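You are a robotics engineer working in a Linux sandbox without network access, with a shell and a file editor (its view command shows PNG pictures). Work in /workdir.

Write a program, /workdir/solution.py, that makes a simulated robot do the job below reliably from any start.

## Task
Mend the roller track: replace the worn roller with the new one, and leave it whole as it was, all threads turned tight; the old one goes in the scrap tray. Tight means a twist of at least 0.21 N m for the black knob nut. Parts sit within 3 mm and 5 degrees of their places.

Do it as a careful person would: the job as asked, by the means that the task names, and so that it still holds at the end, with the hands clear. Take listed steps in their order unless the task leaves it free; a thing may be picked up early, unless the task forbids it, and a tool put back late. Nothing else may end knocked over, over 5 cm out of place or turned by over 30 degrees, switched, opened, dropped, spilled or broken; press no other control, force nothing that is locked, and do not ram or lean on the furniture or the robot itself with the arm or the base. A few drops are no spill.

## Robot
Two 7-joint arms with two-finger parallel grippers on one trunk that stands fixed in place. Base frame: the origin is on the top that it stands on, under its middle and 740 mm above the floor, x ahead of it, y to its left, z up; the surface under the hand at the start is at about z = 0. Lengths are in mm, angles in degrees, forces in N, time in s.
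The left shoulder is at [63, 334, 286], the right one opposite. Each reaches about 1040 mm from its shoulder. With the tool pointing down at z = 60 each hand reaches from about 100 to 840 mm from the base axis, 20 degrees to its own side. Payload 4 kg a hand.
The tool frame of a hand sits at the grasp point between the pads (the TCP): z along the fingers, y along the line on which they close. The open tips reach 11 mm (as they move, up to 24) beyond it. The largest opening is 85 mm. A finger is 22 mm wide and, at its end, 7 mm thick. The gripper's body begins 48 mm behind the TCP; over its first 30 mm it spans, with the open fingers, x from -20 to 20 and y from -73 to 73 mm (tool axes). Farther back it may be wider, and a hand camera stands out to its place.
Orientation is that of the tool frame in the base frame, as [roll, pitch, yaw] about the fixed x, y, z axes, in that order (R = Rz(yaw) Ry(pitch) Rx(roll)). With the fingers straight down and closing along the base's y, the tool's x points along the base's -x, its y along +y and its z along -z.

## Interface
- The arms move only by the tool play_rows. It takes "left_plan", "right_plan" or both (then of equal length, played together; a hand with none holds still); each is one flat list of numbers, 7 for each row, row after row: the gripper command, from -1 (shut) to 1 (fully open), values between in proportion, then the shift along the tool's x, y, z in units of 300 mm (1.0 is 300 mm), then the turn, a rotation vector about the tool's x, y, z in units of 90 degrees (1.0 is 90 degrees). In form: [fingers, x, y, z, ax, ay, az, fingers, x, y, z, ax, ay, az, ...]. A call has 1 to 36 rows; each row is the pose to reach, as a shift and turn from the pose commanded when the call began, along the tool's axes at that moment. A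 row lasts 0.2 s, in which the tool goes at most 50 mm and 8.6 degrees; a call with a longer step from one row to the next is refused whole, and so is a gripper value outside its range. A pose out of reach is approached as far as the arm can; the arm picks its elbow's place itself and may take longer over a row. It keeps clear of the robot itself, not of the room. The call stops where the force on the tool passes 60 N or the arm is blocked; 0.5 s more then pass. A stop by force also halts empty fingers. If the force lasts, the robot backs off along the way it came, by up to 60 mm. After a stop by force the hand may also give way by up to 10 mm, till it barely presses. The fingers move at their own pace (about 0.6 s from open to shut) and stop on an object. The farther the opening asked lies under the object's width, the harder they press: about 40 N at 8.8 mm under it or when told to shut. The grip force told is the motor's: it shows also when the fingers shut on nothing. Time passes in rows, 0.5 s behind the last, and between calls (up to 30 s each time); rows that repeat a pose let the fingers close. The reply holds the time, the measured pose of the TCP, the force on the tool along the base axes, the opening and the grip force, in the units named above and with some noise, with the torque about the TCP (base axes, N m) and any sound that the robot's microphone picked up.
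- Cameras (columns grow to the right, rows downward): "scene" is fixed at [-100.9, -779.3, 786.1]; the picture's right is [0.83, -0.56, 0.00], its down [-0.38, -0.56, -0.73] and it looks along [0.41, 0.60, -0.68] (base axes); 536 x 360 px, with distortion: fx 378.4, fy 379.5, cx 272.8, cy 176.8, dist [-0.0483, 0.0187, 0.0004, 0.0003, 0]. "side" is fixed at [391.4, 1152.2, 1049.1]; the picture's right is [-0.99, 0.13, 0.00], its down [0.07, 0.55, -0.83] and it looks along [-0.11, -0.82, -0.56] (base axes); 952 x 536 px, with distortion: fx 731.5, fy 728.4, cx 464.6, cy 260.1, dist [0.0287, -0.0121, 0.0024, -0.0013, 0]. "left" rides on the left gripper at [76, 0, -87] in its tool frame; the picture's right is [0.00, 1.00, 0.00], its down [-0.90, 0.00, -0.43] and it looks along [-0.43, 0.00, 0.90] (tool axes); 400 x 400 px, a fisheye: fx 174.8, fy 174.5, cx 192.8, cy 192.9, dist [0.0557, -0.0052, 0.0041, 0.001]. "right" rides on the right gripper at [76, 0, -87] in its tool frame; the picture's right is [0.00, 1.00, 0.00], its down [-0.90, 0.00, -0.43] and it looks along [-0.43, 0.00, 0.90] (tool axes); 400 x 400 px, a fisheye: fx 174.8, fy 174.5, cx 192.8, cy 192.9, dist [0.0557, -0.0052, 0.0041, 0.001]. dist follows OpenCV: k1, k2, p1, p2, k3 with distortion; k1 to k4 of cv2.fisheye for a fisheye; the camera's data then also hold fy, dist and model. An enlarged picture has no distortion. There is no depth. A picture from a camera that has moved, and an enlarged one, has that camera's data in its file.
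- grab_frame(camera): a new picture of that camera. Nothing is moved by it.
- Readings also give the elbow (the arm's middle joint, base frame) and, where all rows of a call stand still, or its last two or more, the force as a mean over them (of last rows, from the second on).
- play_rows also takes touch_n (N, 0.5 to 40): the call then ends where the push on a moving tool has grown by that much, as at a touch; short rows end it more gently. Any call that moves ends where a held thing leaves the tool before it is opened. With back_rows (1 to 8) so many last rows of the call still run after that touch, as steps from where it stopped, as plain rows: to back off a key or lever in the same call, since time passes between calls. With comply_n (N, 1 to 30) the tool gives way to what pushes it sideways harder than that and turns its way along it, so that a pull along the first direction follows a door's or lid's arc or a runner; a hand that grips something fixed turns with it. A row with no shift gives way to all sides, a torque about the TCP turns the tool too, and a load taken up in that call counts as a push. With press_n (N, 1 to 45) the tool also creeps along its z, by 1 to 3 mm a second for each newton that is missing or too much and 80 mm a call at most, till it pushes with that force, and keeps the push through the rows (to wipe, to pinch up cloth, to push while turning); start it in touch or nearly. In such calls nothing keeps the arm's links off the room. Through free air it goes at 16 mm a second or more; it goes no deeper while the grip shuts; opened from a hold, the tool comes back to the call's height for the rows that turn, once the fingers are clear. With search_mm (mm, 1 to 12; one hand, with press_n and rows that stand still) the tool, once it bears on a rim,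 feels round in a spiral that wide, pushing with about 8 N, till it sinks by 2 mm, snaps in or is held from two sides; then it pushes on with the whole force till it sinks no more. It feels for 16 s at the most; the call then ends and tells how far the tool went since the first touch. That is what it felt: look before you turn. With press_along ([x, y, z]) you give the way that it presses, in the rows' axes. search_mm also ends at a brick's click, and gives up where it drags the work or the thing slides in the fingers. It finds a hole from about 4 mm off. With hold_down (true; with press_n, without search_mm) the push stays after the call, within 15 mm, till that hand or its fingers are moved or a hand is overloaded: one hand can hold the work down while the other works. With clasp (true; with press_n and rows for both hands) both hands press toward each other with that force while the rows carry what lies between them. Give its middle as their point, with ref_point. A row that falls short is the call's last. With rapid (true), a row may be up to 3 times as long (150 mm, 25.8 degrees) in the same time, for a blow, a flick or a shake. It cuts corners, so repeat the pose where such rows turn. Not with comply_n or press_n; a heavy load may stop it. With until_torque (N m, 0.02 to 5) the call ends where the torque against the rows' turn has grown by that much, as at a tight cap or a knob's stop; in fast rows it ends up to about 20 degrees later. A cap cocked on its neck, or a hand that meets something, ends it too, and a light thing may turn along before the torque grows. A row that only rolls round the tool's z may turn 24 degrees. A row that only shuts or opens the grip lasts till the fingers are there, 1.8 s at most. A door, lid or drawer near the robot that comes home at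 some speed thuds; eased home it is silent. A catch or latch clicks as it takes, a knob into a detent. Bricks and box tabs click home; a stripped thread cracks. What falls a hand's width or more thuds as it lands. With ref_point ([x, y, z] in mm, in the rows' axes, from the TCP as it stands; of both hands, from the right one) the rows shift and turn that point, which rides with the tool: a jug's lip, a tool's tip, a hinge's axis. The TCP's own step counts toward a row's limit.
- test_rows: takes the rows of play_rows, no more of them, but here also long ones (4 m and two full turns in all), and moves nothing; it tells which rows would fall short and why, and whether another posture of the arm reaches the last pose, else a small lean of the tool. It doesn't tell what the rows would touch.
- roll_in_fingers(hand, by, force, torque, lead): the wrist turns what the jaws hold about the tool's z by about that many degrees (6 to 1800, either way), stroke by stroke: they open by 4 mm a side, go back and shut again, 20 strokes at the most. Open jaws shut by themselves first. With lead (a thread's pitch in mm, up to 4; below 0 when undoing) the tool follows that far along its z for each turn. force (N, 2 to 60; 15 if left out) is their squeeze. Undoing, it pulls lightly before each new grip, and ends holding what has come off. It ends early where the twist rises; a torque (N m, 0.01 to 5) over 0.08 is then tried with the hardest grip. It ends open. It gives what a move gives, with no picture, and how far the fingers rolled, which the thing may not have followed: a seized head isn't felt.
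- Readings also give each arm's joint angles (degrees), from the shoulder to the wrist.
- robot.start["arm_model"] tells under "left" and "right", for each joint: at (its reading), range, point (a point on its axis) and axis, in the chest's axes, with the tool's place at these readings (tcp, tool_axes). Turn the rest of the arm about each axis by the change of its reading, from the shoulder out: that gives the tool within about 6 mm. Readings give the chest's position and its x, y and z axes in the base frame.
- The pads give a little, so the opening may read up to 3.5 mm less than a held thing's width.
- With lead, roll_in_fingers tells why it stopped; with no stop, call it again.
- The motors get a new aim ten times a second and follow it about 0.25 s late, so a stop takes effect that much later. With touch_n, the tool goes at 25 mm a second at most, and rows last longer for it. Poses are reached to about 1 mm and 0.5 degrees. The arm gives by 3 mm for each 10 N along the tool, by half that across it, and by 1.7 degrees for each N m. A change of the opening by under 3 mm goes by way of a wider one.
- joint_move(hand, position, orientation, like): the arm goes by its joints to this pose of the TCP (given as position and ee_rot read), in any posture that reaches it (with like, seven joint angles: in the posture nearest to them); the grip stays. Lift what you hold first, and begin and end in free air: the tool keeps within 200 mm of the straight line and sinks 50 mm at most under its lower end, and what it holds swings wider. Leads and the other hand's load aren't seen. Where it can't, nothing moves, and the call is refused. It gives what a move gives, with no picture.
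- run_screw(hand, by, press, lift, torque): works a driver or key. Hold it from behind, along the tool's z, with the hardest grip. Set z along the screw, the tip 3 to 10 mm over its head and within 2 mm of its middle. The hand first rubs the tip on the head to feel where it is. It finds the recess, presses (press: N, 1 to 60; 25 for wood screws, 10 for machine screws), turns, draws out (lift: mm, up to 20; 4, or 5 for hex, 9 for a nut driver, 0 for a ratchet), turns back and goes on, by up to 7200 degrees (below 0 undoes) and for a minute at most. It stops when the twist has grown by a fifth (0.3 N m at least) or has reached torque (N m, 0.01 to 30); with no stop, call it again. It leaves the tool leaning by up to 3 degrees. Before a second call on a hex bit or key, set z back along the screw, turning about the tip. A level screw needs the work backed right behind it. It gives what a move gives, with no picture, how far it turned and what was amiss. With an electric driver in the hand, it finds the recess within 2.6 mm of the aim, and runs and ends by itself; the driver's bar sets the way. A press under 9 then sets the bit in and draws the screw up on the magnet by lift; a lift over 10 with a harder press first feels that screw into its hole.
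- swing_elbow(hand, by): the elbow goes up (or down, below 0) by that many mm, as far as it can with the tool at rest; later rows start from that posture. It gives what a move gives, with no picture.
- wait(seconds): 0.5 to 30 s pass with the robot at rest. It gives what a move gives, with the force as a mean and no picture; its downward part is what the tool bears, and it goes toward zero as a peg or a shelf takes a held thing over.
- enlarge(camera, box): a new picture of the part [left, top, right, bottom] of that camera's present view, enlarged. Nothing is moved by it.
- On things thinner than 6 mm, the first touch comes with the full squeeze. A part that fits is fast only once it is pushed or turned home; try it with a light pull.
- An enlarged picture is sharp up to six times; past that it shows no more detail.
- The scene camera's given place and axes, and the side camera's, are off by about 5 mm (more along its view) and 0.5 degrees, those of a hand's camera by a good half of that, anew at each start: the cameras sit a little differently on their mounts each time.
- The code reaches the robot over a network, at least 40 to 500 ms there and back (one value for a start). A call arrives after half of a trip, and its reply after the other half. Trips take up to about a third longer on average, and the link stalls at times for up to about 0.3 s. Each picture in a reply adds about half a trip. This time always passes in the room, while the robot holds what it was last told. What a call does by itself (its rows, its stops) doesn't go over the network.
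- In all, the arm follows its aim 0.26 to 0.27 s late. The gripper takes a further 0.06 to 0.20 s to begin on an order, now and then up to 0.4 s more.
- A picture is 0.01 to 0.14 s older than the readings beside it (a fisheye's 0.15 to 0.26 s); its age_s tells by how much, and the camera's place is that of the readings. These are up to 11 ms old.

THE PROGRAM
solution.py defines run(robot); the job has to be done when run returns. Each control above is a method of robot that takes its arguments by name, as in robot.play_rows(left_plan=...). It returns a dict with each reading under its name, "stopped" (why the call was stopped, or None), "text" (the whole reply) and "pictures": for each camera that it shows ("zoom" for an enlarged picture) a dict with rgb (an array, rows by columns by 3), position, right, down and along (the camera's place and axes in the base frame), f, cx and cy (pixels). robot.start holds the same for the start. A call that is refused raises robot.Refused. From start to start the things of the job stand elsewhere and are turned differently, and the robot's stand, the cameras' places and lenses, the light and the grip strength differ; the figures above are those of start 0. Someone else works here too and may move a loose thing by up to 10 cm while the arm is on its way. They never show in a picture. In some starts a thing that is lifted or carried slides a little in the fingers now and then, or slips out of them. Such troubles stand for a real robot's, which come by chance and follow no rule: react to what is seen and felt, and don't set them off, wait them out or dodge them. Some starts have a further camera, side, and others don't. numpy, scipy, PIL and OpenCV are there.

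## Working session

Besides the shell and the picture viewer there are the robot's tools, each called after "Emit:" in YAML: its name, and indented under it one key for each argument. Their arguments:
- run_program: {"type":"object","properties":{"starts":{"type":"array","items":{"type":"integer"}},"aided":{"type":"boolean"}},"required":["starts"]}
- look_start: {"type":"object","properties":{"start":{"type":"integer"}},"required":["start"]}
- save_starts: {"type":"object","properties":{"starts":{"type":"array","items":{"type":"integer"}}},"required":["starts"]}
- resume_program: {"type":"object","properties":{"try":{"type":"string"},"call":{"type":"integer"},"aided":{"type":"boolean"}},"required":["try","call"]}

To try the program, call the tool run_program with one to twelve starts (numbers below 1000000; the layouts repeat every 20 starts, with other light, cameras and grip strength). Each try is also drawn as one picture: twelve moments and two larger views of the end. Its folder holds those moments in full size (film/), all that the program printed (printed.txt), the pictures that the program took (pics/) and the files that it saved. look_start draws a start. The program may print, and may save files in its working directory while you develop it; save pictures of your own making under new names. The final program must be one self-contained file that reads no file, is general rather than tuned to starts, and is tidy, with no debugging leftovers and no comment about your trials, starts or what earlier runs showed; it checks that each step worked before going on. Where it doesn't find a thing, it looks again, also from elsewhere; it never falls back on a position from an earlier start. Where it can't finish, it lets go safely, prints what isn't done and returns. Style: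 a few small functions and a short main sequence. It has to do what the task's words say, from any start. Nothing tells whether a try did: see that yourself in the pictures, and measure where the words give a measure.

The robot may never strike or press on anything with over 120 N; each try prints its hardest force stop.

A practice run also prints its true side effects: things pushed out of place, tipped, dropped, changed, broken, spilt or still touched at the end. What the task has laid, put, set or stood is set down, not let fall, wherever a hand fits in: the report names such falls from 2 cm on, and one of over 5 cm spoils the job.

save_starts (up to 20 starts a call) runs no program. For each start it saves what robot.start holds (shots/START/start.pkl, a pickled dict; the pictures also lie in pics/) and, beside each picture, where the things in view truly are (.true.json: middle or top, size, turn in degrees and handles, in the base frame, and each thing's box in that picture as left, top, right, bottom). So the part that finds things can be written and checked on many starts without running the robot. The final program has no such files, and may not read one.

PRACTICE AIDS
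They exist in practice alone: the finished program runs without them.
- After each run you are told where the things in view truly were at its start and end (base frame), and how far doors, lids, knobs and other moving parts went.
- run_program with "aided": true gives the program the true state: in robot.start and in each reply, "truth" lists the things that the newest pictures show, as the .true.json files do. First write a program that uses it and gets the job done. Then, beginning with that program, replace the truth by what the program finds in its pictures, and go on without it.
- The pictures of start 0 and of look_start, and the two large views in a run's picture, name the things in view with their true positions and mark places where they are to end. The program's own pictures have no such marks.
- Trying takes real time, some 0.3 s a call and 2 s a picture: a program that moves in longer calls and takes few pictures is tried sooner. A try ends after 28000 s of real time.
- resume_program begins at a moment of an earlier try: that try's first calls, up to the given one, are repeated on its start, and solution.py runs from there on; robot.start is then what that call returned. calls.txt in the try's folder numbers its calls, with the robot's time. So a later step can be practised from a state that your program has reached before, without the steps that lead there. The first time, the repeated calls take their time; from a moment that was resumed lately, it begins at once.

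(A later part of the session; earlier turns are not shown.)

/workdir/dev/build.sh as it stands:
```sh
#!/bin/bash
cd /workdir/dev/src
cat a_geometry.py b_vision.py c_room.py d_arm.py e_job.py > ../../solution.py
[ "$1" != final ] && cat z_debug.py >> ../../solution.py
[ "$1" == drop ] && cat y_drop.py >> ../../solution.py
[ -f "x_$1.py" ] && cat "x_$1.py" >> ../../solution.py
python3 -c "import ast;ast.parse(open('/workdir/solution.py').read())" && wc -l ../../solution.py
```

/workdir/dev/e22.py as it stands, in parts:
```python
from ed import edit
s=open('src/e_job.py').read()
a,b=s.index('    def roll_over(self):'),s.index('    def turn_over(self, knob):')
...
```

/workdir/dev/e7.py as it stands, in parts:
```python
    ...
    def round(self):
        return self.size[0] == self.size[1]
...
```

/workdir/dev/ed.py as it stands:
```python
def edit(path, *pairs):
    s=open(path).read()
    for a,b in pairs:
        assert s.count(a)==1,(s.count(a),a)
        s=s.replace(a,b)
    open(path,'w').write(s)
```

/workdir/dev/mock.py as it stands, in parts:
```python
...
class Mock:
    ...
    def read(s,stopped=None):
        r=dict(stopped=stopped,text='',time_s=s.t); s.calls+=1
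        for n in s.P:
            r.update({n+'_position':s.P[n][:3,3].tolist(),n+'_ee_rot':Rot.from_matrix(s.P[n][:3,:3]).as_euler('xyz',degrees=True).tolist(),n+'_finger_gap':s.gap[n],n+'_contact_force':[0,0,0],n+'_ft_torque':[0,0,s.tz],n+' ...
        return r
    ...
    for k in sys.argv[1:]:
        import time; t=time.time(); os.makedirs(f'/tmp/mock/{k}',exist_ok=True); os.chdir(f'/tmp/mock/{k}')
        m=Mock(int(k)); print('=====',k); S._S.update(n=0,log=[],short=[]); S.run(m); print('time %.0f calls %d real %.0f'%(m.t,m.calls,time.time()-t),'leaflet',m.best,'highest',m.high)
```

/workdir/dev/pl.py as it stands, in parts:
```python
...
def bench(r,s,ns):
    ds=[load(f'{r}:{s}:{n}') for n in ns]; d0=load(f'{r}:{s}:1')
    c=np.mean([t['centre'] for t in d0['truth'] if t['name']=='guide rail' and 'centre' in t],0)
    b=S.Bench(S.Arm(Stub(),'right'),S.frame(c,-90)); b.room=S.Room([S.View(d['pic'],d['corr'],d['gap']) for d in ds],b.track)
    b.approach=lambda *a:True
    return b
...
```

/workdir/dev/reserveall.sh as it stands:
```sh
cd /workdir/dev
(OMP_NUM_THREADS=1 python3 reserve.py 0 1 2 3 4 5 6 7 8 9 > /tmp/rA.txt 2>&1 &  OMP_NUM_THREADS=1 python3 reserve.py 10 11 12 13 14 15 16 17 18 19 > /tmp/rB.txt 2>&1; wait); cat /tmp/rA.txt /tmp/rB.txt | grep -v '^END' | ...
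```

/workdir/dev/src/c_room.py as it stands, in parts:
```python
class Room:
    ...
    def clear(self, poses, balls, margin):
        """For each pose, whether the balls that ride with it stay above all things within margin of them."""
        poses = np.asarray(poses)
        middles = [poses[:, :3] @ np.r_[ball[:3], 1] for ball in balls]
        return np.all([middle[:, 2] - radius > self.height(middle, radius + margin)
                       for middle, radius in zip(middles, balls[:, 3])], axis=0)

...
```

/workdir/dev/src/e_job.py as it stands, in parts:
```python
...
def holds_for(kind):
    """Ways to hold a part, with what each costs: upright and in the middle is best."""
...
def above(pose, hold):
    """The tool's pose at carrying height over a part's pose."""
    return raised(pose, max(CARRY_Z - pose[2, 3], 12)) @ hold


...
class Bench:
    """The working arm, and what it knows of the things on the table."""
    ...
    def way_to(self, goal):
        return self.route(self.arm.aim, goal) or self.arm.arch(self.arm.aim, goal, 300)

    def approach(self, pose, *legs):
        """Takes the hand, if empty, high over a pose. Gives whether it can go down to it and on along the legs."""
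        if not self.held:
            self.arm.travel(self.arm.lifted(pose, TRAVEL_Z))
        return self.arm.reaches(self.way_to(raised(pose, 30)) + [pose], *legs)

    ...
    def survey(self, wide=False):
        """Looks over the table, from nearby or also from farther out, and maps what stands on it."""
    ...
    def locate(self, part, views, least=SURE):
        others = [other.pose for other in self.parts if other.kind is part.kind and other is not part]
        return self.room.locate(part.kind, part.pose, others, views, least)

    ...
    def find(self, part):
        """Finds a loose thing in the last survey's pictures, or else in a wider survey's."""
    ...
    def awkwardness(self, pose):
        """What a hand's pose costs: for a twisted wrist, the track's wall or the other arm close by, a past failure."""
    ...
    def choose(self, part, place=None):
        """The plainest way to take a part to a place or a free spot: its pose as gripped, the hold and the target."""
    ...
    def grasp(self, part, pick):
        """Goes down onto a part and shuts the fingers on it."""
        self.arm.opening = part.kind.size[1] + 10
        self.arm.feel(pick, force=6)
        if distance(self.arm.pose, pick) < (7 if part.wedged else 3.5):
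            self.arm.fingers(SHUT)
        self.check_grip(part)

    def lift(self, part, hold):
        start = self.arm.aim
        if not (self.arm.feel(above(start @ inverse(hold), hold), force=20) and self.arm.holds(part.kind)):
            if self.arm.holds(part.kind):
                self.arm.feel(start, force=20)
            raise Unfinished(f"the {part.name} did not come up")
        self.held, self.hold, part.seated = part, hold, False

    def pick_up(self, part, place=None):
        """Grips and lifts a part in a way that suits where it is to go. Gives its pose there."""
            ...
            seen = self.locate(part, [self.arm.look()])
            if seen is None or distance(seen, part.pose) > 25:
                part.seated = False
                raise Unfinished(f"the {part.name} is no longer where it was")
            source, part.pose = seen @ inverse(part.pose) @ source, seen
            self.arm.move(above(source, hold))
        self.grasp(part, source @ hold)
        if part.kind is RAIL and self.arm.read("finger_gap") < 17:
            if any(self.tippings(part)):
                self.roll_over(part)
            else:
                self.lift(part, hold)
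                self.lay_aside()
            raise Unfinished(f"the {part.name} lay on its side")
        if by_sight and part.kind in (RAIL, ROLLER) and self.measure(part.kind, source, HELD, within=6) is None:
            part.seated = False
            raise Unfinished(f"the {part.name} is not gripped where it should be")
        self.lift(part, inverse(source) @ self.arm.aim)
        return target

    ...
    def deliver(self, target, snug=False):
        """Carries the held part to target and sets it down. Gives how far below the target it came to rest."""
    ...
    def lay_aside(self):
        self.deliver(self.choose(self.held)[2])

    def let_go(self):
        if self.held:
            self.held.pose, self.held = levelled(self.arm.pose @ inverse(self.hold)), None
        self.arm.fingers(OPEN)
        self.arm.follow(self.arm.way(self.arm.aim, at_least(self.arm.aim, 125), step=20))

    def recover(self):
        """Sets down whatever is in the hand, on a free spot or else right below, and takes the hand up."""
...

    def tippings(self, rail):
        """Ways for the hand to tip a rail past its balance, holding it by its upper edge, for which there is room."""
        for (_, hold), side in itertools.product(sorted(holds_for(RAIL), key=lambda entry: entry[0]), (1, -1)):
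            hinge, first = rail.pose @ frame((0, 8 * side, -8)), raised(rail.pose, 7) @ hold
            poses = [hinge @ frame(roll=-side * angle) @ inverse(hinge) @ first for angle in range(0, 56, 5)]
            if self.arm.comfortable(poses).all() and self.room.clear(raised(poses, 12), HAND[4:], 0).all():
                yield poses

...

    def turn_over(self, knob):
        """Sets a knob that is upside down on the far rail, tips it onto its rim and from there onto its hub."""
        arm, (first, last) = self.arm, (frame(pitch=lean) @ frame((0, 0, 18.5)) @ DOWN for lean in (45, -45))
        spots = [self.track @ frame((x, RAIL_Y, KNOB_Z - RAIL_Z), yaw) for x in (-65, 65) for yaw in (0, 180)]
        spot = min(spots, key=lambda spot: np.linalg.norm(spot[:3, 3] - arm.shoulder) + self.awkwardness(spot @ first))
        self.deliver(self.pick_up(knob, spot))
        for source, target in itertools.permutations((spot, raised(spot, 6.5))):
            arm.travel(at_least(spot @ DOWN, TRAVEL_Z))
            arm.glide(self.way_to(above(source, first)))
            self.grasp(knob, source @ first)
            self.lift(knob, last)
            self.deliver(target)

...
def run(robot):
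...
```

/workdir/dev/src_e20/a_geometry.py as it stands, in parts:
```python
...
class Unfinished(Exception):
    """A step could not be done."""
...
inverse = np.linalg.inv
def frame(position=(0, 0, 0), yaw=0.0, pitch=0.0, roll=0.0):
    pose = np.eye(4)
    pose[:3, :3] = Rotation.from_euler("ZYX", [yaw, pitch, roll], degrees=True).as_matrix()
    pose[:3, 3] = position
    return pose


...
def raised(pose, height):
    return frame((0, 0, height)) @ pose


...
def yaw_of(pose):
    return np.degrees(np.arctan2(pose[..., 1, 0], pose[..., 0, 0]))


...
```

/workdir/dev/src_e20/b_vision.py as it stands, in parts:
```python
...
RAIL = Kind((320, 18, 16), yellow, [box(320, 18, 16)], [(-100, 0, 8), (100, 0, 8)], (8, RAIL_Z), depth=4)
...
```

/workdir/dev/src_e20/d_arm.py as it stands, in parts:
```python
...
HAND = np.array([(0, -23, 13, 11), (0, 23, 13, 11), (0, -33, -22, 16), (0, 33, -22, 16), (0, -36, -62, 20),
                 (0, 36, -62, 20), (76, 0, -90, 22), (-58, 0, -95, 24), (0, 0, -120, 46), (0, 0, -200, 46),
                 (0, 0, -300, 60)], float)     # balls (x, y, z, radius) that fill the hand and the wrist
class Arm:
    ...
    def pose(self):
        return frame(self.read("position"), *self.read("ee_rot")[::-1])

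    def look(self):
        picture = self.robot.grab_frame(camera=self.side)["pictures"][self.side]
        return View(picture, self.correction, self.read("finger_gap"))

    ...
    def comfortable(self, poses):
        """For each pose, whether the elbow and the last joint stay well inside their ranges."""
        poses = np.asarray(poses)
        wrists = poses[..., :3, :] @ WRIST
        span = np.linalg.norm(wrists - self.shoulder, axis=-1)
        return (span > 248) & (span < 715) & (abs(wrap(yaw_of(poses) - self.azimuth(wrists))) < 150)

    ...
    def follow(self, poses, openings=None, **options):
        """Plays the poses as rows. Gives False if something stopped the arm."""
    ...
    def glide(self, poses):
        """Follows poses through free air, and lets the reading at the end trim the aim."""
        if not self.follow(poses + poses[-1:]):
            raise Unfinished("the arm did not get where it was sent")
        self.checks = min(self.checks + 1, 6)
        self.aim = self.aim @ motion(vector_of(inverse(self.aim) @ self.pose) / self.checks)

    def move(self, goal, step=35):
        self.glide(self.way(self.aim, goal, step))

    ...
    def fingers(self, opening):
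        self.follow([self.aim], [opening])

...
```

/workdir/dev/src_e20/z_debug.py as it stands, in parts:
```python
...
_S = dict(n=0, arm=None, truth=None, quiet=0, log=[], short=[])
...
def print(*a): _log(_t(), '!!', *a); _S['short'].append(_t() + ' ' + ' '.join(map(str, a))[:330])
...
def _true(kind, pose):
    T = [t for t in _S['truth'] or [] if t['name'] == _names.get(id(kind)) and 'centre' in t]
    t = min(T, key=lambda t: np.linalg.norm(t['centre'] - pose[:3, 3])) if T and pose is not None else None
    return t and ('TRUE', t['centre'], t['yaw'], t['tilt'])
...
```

View /tmp/a.png

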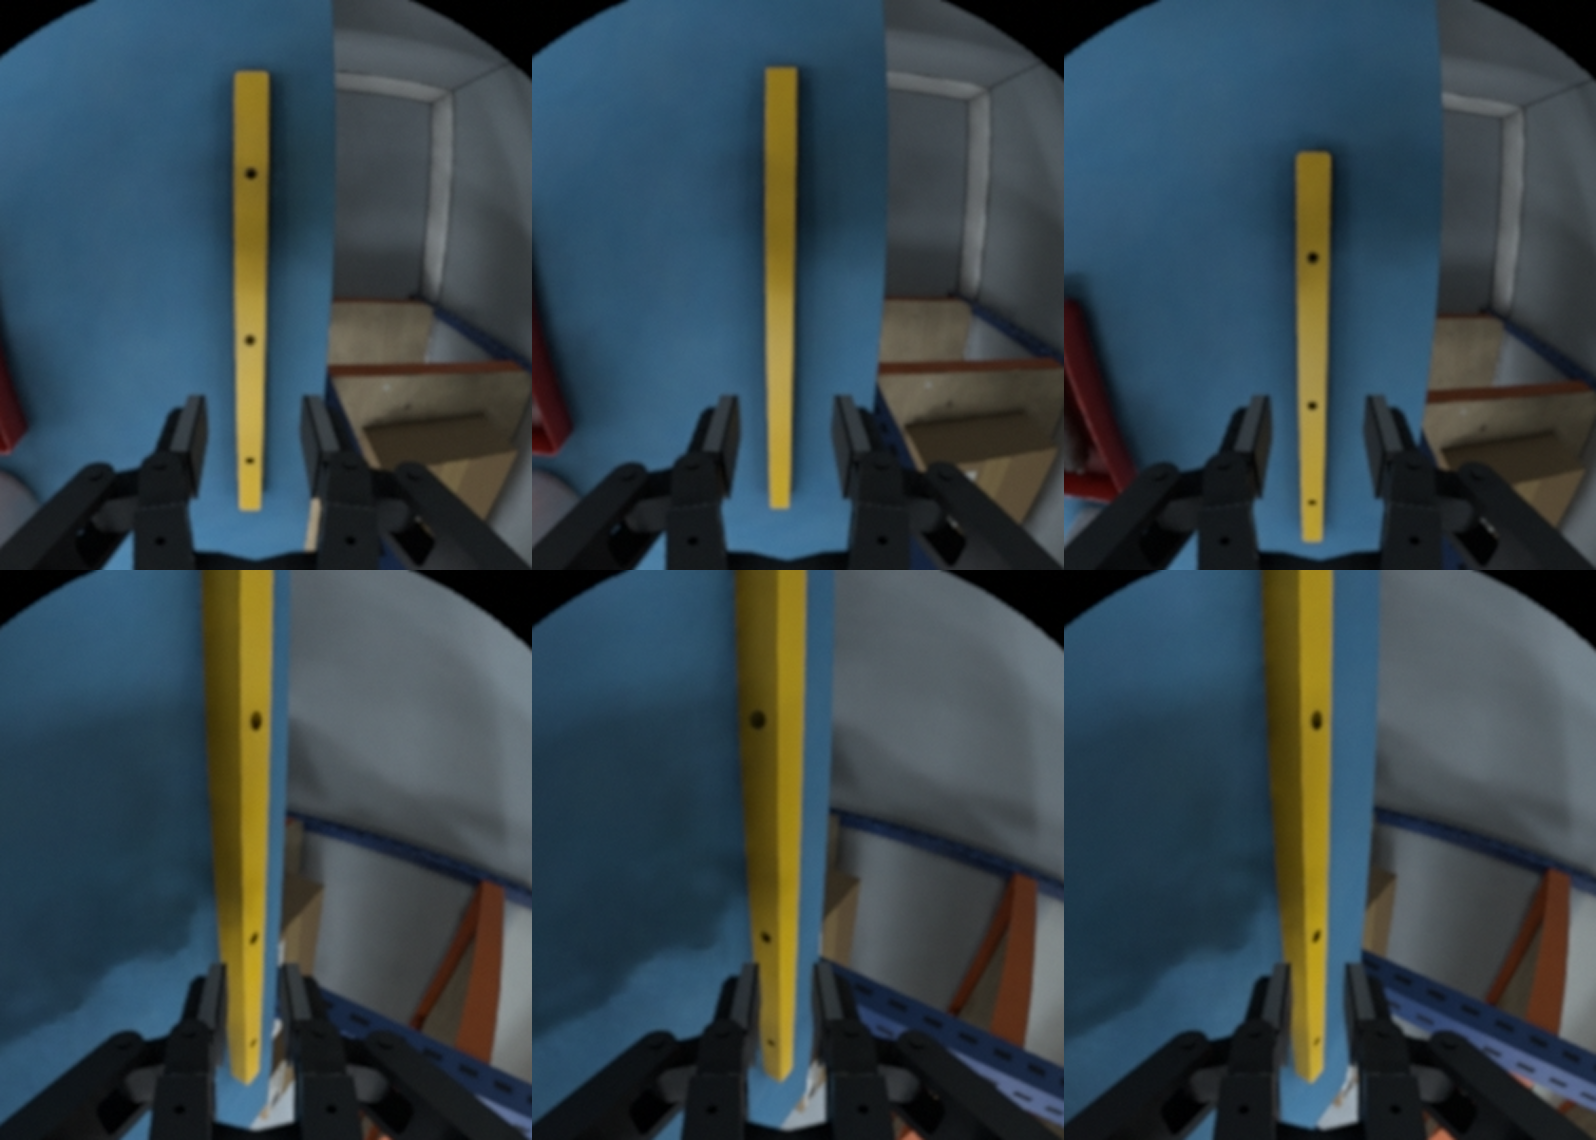

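```bash
cd /workdir/dev; cat > e23.py <<'E'
from ed import edit
s=open('src/e_job.py').read()
a,b=s.index('    def tippings(self, rail):'),s.index('    def turn_over(self, knob):')
edit('src/e_job.py',(s[a:b],'''    def tipping(self, rail):
        """The hand's poses as it tips a rail on the table past its balance by its upper edge; None without room."""
        options = []
        for (cost, hold), side in itertools.product(holds_for(RAIL), (1, -1)) if rail.pose[2, 3] < 12 else ():
            hinge, first = rail.pose @ frame((0, 8 * side, -8)), raised(rail.pose, 7) @ hold
            poses = [hinge @ frame(roll=-side * angle) @ inverse(hinge) @ first for angle in range(0, 56, 5)]
            if self.arm.comfortable(poses).all() and self.room.clear(raised(poses, 12), HAND[4:], 0).all():
                options.append((cost + self.awkwardness(first), poses))
        options.sort(key=lambda option: option[0])
        return next((poses for _, poses in options if self.approach(poses[0], poses)), None)

    def roll_over(self, rail, hold):
        """Tips the gripped rail from its side onto its face. Where there is no room, lifts it to be laid elsewhere."""
        arm, pick = self.arm, self.arm.aim
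        self.let_go()
        poses = self.tipping(rail)
        pick = poses[0] if poses else pick
        arm.glide(self.way_to(raised(pick, 40)))
        self.grasp(rail, pick)
        if poses:
            arm.follow(poses, touch_n=20)
            arm.fingers(21)
            arm.move(arm.aim @ frame((0, 0, -40)), step=4)
        else:
            self.lift(rail, hold)

'''),
("""            if any(self.tippings(part)):
                self.roll_over(part)
            else:
                self.lift(part, hold)
                self.lay_aside()
""","""            self.roll_over(part, hold)
"""))
E
python3 e23.py; awk 'length>120' src/[a-e]_*; ./build.sh debug
cat > room_tip.py <<'E'
import sys,os
import mock; from mock import *
S=mock.S; out=[]
pi=S.Bench.put_in
def put(b,part):
    if part.kind is S.RAIL:
        n=0; trail=[]
        while n<6:
            trail.append(f"{part.pose[:2,3].round().astype(int)}{round(S.yaw_of(part.pose))}")
            if b.tipping(part): break
            b.pick_up(part); b.recover(); b.survey(); b.find(part); n+=1
        out.append(f"{part.name} {n} {' '.join(trail) if n else ''}"); b.mishaps=[]
    return pi(b,part)
S.Bench.put_in=put; S.Bench.screw_on=lambda *a:None
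for k in sys.argv[1:]:
    os.makedirs(f'/tmp/mock/{k}',exist_ok=True); os.chdir(f'/tmp/mock/{k}'); out.clear()
    m=Mock(int(k)); S._S.update(n=0,log=[],short=[]); S.run(m); print('R',k,' | '.join(out),flush=True)
E
sed 's/reserve.py/room_tip.py/g' reserveall.sh > tipall.sh; timeout 575 bash tipall.sh
```

```text
1186 ../../solution.py
R 0 far rail 0 | near rail 1 [ 136 -620]180 [ 328 -716]180
R 1 far rail 0 | near rail 0 
R 2 far rail 1 [148 196]180 [ 340 -524]0 | near rail 6 [136 -68]-90 [136 196]0 [100 16]-90 [172 160]-90 [100 124]-90 [172 184]-90
R 3 far rail 0 | near rail 0 
R 4 far rail 0 | near rail 1 [ 88 -692]180 [ 304 -764]180
R 5 far rail 0 | near rail 0 
 692.1 Trouble: there is no way to move the far rail.
1048.4 Trouble: there is no way to move the near rail. 
R 6 far rail 1 [172 172]-180 [-32 232]90 | far rail 1 [172 172]-180 [ 352 -524]180 | near rail 2 [136 -68]-90 [172 172]0 [-32 232]-90 | near rail 2 [172 172]0 [136 -92]-90 [ 328 -512]180
R 7 far rail 0 | near rail 1 [ 88 -620]180 [ 280 -716]180
R 8 far rail 2 [ 304 -668]180 [ 100 -620]180 [ 100 -716]180 | near rail 0 
R 9 far rail 1 [304 -20]-180 [ 208 -176]-180 | near rail 0 
R 10 far rail 0 | near rail 0 
R 11 far rail 0 | near rail 1 [ 124 -668]180 [ 316 -764]-180
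R 12 far rail 0 | near rail 0 
R 13 far rail 0 | near rail 0 
R 14 far rail 0 | near rail 1 [ 172 -764]180 [ 172 -836]-180
R 15 far rail 0 | near rail 3 [136 -68]-90 [172 184]-90 [100 64]-90 [ 364 -212]-180
R 16 far rail 1 [100 148]-180 [280 280]-180 | near rail 0 
R 17 far rail 0 | near rail 0 
R 18 far rail 0 | near rail 0 
R 19 far rail 0 | near rail 0 
```

```bash
cd /workdir/dev; cat > src/x_side.py <<'E'

_list = list_steps
def list_steps(bench):
    todo = _list(bench)
    for part in bench.parts[2:4]:
        state = {}
        def tip(part, state=state):
            state.setdefault('pose', part.pose)
            poses = bench.tipping(part)
            if not poses:
                state['moved'] = True
                bench.pick_up(part); raise Unfinished('hook moves it')
            source, hold, _ = bench.choose(part); bench.arm.glide(bench.way_to(above(source, hold)))
            part.pose = bench.locate(part, [bench.arm.look()])
            bench.roll_over(part, hold); bench.arm.look(); print('hook tipped', part.name, _true(RAIL, part.pose)); bench.let_go()
        def back(part, state=state):
            if state.get('moved'):
                bench.roll_over = lambda rail, hold: (bench.lift(rail, hold), bench.deliver(state['pose']))
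                with suppress(Unfinished): bench.pick_up(part, state['pose'])
                del bench.roll_over; bench.let_go(); print('hook put back', part.name)
        k = [k for k, t in enumerate(todo) if t[1] is part][1]
        todo[k:k] = [(tip, part), (back, part)]
    return todo
E
./build.sh side
```

```text
1209 ../../solution.py
```

Emit:
run_program:
  starts: [760,741,769,796,758,739]
  aided: true

```text
start 760: the program ran to its end; ended at 1460 s after 543 calls; force stops 0; side effects: none; picture: runs/048_start760/film.png
truly, at the start (base frame, mm): roller middle [290.0, -85.0, 36.0], turned -90.0 degrees; roller middle [290.0, -135.0, 36.0], turned -90.0 degrees; roller middle [290.0, -185.0, 36.0], turned -90.0 degrees; roller middle [290.0, -235.0, 36.0], turned -90.0 degrees; roller middle [256.0, 106.0, 28.0], turned -89.0 degrees; roller middle [290.0, -335.0, 36.0], turned -90.0 degrees; guide rail middle [222.0, -210.0, 54.0], turned -90.0 degrees; guide rail middle [358.0, -210.0, 54.0], turned -90.0 degrees; black knob nut middle [222.0, -210.0, 70.0], turned -90.0 degrees; black knob nut middle [358.0, -210.0, 70.0], turned -90.0 degrees; worn roller middle [290.0, -285.0, 36.0], turned -90.0 degrees; scrap tray top [300.0, -510.0, 4.0], turned -90.0 degrees; scrap tray middle [300.0, -510.0, 18.0], turned -90.0 degrees; leaflet middle [537.0, -214.0, 133.0], turned -99.0 degrees; roller rest middle [256.0, 107.0, 17.0], turned -89.0 degrees
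truly, at the end (base frame, mm): roller middle [290.0, -85.0, 36.0], turned -90.0 degrees; roller middle [290.0, -135.0, 36.0], turned -90.0 degrees; roller middle [290.0, -185.0, 36.0], turned -90.0 degrees; roller middle [290.0, -235.0, 36.0], turned -90.0 degrees; roller middle [290.0, -285.0, 36.0], turned -90.0 degrees; roller middle [290.0, -335.0, 36.0], turned -90.0 degrees; guide rail middle [222.0, -210.0, 54.0], turned -90.0 degrees; guide rail middle [358.0, -211.0, 54.0], turned -90.0 degrees; black knob nut middle [222.0, -210.0, 69.0], turned 162.0 degrees; black knob nut middle [358.0, -210.0, 69.0], turned -113.0 degrees; worn roller middle [301.0, -502.0, 18.0], turned -89.0 degrees; scrap tray top [300.0, -502.0, 4.0], turned -89.0 degrees; leaflet middle [537.0, -214.0, 133.0], turned -99.0 degrees; scrap tray middle [300.0, -502.0, 18.0], turned -89.0 degrees; roller rest middle [256.0, 107.0, 17.0], turned -89.0 degrees
 592.0 hook tipped far rail ('TRUE', [365.0, -677.0, 9.0], 179.0, 90)
 657.9 Trouble: the far rail lay on its side.
 747.7 Trouble: hook moves it.
 822.6 hook tipped near rail ('TRUE', [329.0, -702.0, 9.0], 179.0, 90)
 879.9 hook put back near rail
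 926.4 Trouble: the near rail lay on its side.
 991.0 Trouble: the near rail lay on its side. 
END 1459.7 searches 2

start 741: the program ran to its end; ended at 1345 s after 505 calls; force stops 0; side effects: none; picture: runs/048_start741/film.png
truly, at the start (base frame, mm): roller middle [290.0, -135.0, 36.0], turned -90.0 degrees; roller middle [290.0, -185.0, 36.0], turned -90.0 degrees; roller middle [290.0, -235.0, 36.0], turned -90.0 degrees; roller middle [290.0, -285.0, 36.0], turned -90.0 degrees; roller middle [364.0, 23.0, 28.0], turned -58.0 degrees; roller middle [290.0, -385.0, 36.0], turned -90.0 degrees; guide rail middle [222.0, -260.0, 54.0], turned -90.0 degrees; guide rail middle [358.0, -260.0, 54.0], turned -90.0 degrees; black knob nut middle [222.0, -260.0, 70.0], turned -90.0 degrees; black knob nut middle [358.0, -260.0, 70.0], turned -90.0 degrees; worn roller middle [290.0, -335.0, 36.0], turned -90.0 degrees; scrap tray top [300.0, -560.0, 4.0], turned -90.0 degrees; scrap tray middle [300.0, -560.0, 18.0], turned -90.0 degrees; roller rest middle [363.0, 24.0, 17.0], turned -58.0 degrees; leaflet middle [548.0, -326.0, 133.0], turned -83.0 degrees; signal lamp middle [370.0, 270.0, 45.0], turned -90.0 degrees
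truly, at the end (base frame, mm): roller middle [290.0, -135.0, 36.0], turned -90.0 degrees; roller middle [290.0, -185.0, 36.0], turned -90.0 degrees; roller middle [290.0, -235.0, 36.0], turned -90.0 degrees; roller middle [290.0, -285.0, 36.0], turned -90.0 degrees; roller middle [290.0, -334.0, 36.0], turned -90.0 degrees; roller middle [290.0, -385.0, 36.0], turned -90.0 degrees; guide rail middle [221.0, -260.0, 54.0], turned -90.0 degrees; guide rail middle [357.0, -261.0, 54.0], turned -90.0 degrees; black knob nut middle [222.0, -260.0, 69.0], turned -115.0 degrees; black knob nut middle [358.0, -260.0, 69.0], turned -121.0 degrees; worn roller middle [298.0, -562.0, 18.0], turned -90.0 degrees; scrap tray top [300.0, -560.0, 4.0], turned -90.0 degrees; leaflet middle [548.0, -326.0, 133.0], turned -83.0 degrees; scrap tray middle [300.0, -560.0, 18.0], turned -90.0 degrees; roller rest middle [363.0, 24.0, 17.0], turned -58.0 degrees
 589.9 hook tipped far rail ('TRUE', [152.0, -669.0, 9.0], -91.0, 90)
 651.0 Trouble: the far rail lay on its side.
 747.1 hook tipped near rail ('TRUE', [165.0, 40.0, 9.0], -90.0, 90)
 908.2 Trouble: the near rail lay on its side. 
END 1345.3 searches 0

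start 769: the program ran to its end; ended at 1489 s after 551 calls; force stops 0; side effects: none; picture: runs/048_start769/film.png
truly, at the start (base frame, mm): roller middle [240.0, -285.0, 36.0], turned -90.0 degrees; roller middle [240.0, -335.0, 36.0], turned -90.0 degrees; roller middle [240.0, -385.0, 36.0], turned -90.0 degrees; roller middle [240.0, -435.0, 36.0], turned -90.0 degrees; roller middle [146.0, -110.0, 28.0], turned -98.0 degrees; roller middle [240.0, -535.0, 36.0], turned -90.0 degrees; guide rail middle [172.0, -410.0, 54.0], turned -90.0 degrees; guide rail middle [308.0, -410.0, 54.0], turned -90.0 degrees; black knob nut middle [172.0, -410.0, 70.0], turned -90.0 degrees; black knob nut middle [308.0, -410.0, 70.0], turned -90.0 degrees; worn roller middle [240.0, -485.0, 36.0], turned -90.0 degrees; scrap tray top [250.0, -710.0, 4.0], turned -90.0 degrees; leaflet middle [468.0, -377.0, 133.0], turned -95.0 degrees; scrap tray middle [250.0, -710.0, 18.0], turned -90.0 degrees; signal lamp middle [320.0, 120.0, 45.0], turned -90.0 degrees; contact head middle [320.0, 170.0, 29.0], turned -90.0 degrees
truly, at the end (base frame, mm): roller middle [240.0, -285.0, 36.0], turned -90.0 degrees; roller middle [240.0, -335.0, 36.0], turned -90.0 degrees; roller middle [240.0, -385.0, 36.0], turned -90.0 degrees; roller middle [240.0, -435.0, 36.0], turned -90.0 degrees; roller middle [239.0, -485.0, 36.0], turned -90.0 degrees; roller middle [240.0, -535.0, 36.0], turned -90.0 degrees; guide rail middle [172.0, -409.0, 54.0], turned -90.0 degrees; guide rail middle [308.0, -411.0, 54.0], turned -90.0 degrees; black knob nut middle [172.0, -410.0, 69.0], turned 174.0 degrees; black knob nut middle [308.0, -410.0, 69.0], turned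 -66.0 degrees; worn roller middle [250.0, -708.0, 18.0], turned -90.0 degrees; scrap tray top [250.0, -710.0, 4.0], turned -90.0 degrees; leaflet middle [468.0, -377.0, 133.0], turned -95.0 degrees; scrap tray middle [250.0, -710.0, 18.0], turned -90.0 degrees; roller rest middle [146.0, -111.0, 17.0], turned -98.0 degrees; yellow cell nest middle [225.0, 742.0, 6.0], turned -90.0 degrees
 596.2 hook tipped far rail ('TRUE', [94.0, -799.0, 9.0], -91.0, 90)
 748.9 Trouble: the far rail is not in the fingers.
 846.0 Trouble: the far rail lay on its side.
 971.9 hook tipped near rail ('TRUE', [-4.0, -765.0, 9.0], -91.0, 90)
1035.1 Trouble: the near rail lay on its side. 
END 1489.0 searches 1

start 796: the program ran to its end; ended at 1489 s after 528 calls; force stops 0; side effects: none; picture: runs/048_start796/film.png
truly, at the start (base frame, mm): roller middle [240.0, 65.0, 36.0], turned -90.0 degrees; roller middle [240.0, 15.0, 36.0], turned -90.0 degrees; roller middle [240.0, -35.0, 36.0], turned -90.0 degrees; roller middle [240.0, -85.0, 36.0], turned -90.0 degrees; roller middle [132.0, 214.0, 28.0], turned -89.0 degrees; roller middle [240.0, -185.0, 36.0], turned -90.0 degrees; guide rail middle [172.0, -60.0, 54.0], turned -90.0 degrees; guide rail middle [308.0, -60.0, 54.0], turned -90.0 degrees; black knob nut middle [172.0, -60.0, 70.0], turned -90.0 degrees; black knob nut middle [308.0, -60.0, 70.0], turned -90.0 degrees; worn roller middle [240.0, -135.0, 36.0], turned -90.0 degrees; scrap tray top [250.0, -360.0, 4.0], turned -90.0 degrees; leaflet middle [518.0, -63.0, 133.0], turned -85.0 degrees; scrap tray middle [250.0, -360.0, 18.0], turned -90.0 degrees
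truly, at the end (base frame, mm): roller middle [240.0, 65.0, 36.0], turned -90.0 degrees; roller middle [240.0, 15.0, 36.0], turned -90.0 degrees; roller middle [240.0, -35.0, 36.0], turned -90.0 degrees; roller middle [240.0, -85.0, 36.0], turned -90.0 degrees; roller middle [240.0, -136.0, 36.0], turned -90.0 degrees; roller middle [240.0, -185.0, 36.0], turned -90.0 degrees; guide rail middle [172.0, -60.0, 54.0], turned -90.0 degrees; guide rail middle [307.0, -61.0, 54.0], turned -90.0 degrees; black knob nut middle [172.0, -60.0, 69.0], turned -146.0 degrees; black knob nut middle [308.0, -60.0, 69.0], turned -154.0 degrees; worn roller middle [251.0, -360.0, 18.0], turned -89.0 degrees; scrap tray top [250.0, -360.0, 4.0], turned -90.0 degrees; roller rest middle [132.0, 213.0, 17.0], turned -88.0 degrees; leaflet middle [518.0, -63.0, 133.0], turned -85.0 degrees; scrap tray middle [250.0, -360.0, 18.0], turned -90.0 degrees; contact head middle [320.0, 570.0, 29.0], turned -90.0 degrees
 553.8 Trouble: hook moves it.
 621.2 hook tipped far rail ('TRUE', [279.0, 263.0, 9.0], 0.0, 90)
 682.1 hook put back far rail
 786.7 Trouble: the far rail lay on its side.
 865.2 Trouble: the far rail lay on its side.
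 996.0 hook tipped near rail None
1064.2 Trouble: the near rail lay on its side. 
END 1489.2 searches 0

start 758: the program ran to its end; ended at 1780 s after 617 calls; force stops 0; side effects: none; picture: runs/048_start758/film.png
truly, at the start (base frame, mm): roller middle [290.0, 115.0, 36.0], turned -90.0 degrees; roller middle [290.0, 65.0, 36.0], turned -90.0 degrees; roller middle [290.0, 15.0, 36.0], turned -90.0 degrees; roller middle [290.0, -35.0, 36.0], turned -90.0 degrees; roller middle [251.0, 301.0, 28.0], turned -58.0 degrees; roller middle [290.0, -135.0, 36.0], turned -90.0 degrees; guide rail middle [222.0, -10.0, 54.0], turned -90.0 degrees; guide rail middle [358.0, -10.0, 54.0], turned -90.0 degrees; black knob nut middle [222.0, -10.0, 70.0], turned -90.0 degrees; black knob nut middle [358.0, -10.0, 70.0], turned -90.0 degrees; worn roller middle [290.0, -85.0, 36.0], turned -90.0 degrees; scrap tray top [146.0, -83.0, 4.0], turned -179.0 degrees; leaflet middle [575.0, 25.0, 133.0], turned -80.0 degrees; roller rest middle [250.0, 301.0, 17.0], turned -58.0 degrees; signal lamp middle [370.0, 520.0, 45.0], turned -90.0 degrees; contact head middle [370.0, 570.0, 29.0], turned -90.0 degrees
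truly, at the end (base frame, mm): roller middle [290.0, 115.0, 36.0], turned -90.0 degrees; roller middle [290.0, 65.0, 36.0], turned -90.0 degrees; roller middle [290.0, 15.0, 36.0], turned -90.0 degrees; roller middle [290.0, -35.0, 36.0], turned -90.0 degrees; roller middle [291.0, -85.0, 36.0], turned -90.0 degrees; roller middle [290.0, -135.0, 36.0], turned -90.0 degrees; guide rail middle [364.0, 412.0, 8.0], turned 0.0 degrees; guide rail middle [16.0, 581.0, 9.0], turned 90.0 degrees; black knob nut middle [149.0, 88.0, 8.0], turned -156.0 degrees; black knob nut middle [352.0, 232.0, 8.0], turned -22.0 degrees; worn roller middle [151.0, -85.0, 18.0], turned -178.0 degrees; scrap tray top [146.0, -83.0, 4.0], turned -179.0 degrees; signal lamp middle [370.0, 520.0, 45.0], turned -90.0 degrees; contact head middle [370.0, 570.0, 29.0], turned -90.0 degrees; thumb nut middle [225.0, 595.0, 8.0], turned -90.0 degrees; spacer sleeve middle [290.0, 600.0, 15.0], turned -90.0 degrees
 533.6 Trouble: hook moves it.
 592.3 Trouble: hook moves it.
 676.0 Trouble: hook moves it.
 771.4 hook tipped far rail ('TRUE', [189.0, 493.0, 9.0], -90.0, 90)
 886.4 hook put back far rail
 932.5 Trouble: the far rail lay on its side.
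1006.2 Trouble: the far rail lay on its side.
1102.7 Trouble: the far rail lay on its side.
1210.5 Trouble: the far rail was not found.
1304.1 Trouble: the far rail was not found.
1398.1 Trouble: the far rail was not found.
1492.3 Trouble: the far rail was not found.
1585.9 Trouble: the far rail was not found.
1680.2 Trouble: the far rail was not found.
1774.6 Trouble: the far rail was not found.
1779.8 Stopped, as a step went wrong again and again. Not done: put in the far rail, tip the near rail, back the near rail, put in the near rail, screw on the far knob, screw on the near knob. 
END 1779.8 searches 0

start 739: the program ran to its end; ended at 1434 s after 540 calls; force stops 0; side effects: none; picture: runs/048_start739/film.png
truly, at the start (base frame, mm): roller middle [290.0, -285.0, 36.0], turned -90.0 degrees; roller middle [290.0, -335.0, 36.0], turned -90.0 degrees; roller middle [290.0, -385.0, 36.0], turned -90.0 degrees; roller middle [290.0, -435.0, 36.0], turned -90.0 degrees; roller middle [402.0, -180.0, 28.0], turned -89.0 degrees; roller middle [290.0, -535.0, 36.0], turned -90.0 degrees; guide rail middle [222.0, -410.0, 54.0], turned -90.0 degrees; guide rail middle [358.0, -410.0, 54.0], turned -90.0 degrees; black knob nut middle [222.0, -410.0, 70.0], turned -90.0 degrees; black knob nut middle [358.0, -410.0, 70.0], turned -90.0 degrees; worn roller middle [290.0, -485.0, 36.0], turned -90.0 degrees; scrap tray top [300.0, -710.0, 4.0], turned -90.0 degrees; leaflet middle [534.0, -493.0, 133.0], turned -92.0 degrees; signal lamp middle [370.0, 120.0, 45.0], turned -90.0 degrees; roller rest middle [402.0, -179.0, 17.0], turned -89.0 degrees; contact head middle [370.0, 170.0, 29.0], turned -90.0 degrees
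truly, at the end (base frame, mm): roller middle [290.0, -285.0, 36.0], turned -90.0 degrees; roller middle [290.0, -335.0, 36.0], turned -90.0 degrees; roller middle [290.0, -385.0, 36.0], turned -90.0 degrees; roller middle [290.0, -435.0, 36.0], turned -90.0 degrees; roller middle [289.0, -485.0, 36.0], turned -90.0 degrees; roller middle [290.0, -535.0, 36.0], turned -90.0 degrees; guide rail middle [222.0, -411.0, 54.0], turned -90.0 degrees; guide rail middle [358.0, -411.0, 54.0], turned -90.0 degrees; black knob nut middle [222.0, -410.0, 69.0], turned -21.0 degrees; black knob nut middle [358.0, -410.0, 69.0], turned -160.0 degrees; worn roller middle [333.0, -729.0, 18.0], turned -91.0 degrees; scrap tray top [330.0, -728.0, 4.0], turned -92.0 degrees; leaflet middle [534.0, -493.0, 133.0], turned -92.0 degrees; roller rest middle [402.0, -179.0, 17.0], turned -89.0 degrees; scrap tray middle [330.0, -728.0, 18.0], turned -92.0 degrees
 482.4 Trouble: the far rail does not go down into its place.
 639.1 hook tipped far rail ('TRUE', [165.0, 100.0, 9.0], -89.0, 90)
 703.8 Trouble: the far rail lay on its side.
 791.5 Trouble: the near rail is not in the fingers.
 841.0 hook tipped near rail ('TRUE', [102.0, -617.0, 9.0], -92.0, 90)
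 893.4 hook put back near rail
 988.0 Trouble: the near rail lay on its side. 
END 1434.0 searches 4
```

```bash
cd /workdir/dev; ls; wc -l src/*; cat build.sh
```

```text
base.py
build.sh
c2.py
cal.py
cam.py
col.py
cr.py
df.py
df2.py
df3.py
df4.py
e1.py
e10.py
e11.py
e12.py
e13.py
e14.py
e15.py
e16.py
e17.py
e18.py
e19.py
e2.py
e20.py
e21.py
e22.py
e23.py
e3.py
e4.py
e5.py
e6.py
e7.py
e8.py
e9.py
ed.py
ed2.py
es.py
ev.py
exp.sh
ft.py
ft2.py
gm.py
judge.py
lf.py
lg.sh
lt.py
m.png
m_left.png
m_right.png
m_scene.png
mock.py
mockall.sh
mont.py
mp.py
mv.py
ov.py
pl.py
pm.py
post.py
pp.py
reserve.py
reserveall.sh
rm.py
rm2.py
rm3.py
room_tip.py
rp.py
rs.py
sl.py
sol_015.py
sol_021_debug.py
sol_021_final.py
solution.py
src
src015
src021
src_e20
src_e7
sv.py
t1.py
t2.py
t3.py
t4.py
tipall.sh
tr.py
ud.py
ud2.py
vv.py
x1.py
x2.py
zm.py
   90 src/a_geometry.py
  193 src/b_vision.py
   83 src/c_room.py
  161 src/d_arm.py
  573 src/e_job.py
  133 src/motion0.py
   13 src/x_flip.py
   15 src/x_force.py
   14 src/x_resume.py
   28 src/x_roll.py
   23 src/x_side.py
   15 src/x_zone.py
   26 src/y_drop.py
   86 src/z_debug.py
 1453 total
#!/bin/bash
cd /workdir/dev/src
cat a_geometry.py b_vision.py c_room.py d_arm.py e_job.py > ../../solution.py
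[ "$1" != final ] && cat z_debug.py >> ../../solution.py
[ "$1" == drop ] && cat y_drop.py >> ../../solution.py
[ -f "x_$1.py" ] && cat "x_$1.py" >> ../../solution.py
python3 -c "import ast;ast.parse(open('/workdir/solution.py').read())" && wc -l ../../solution.py
```

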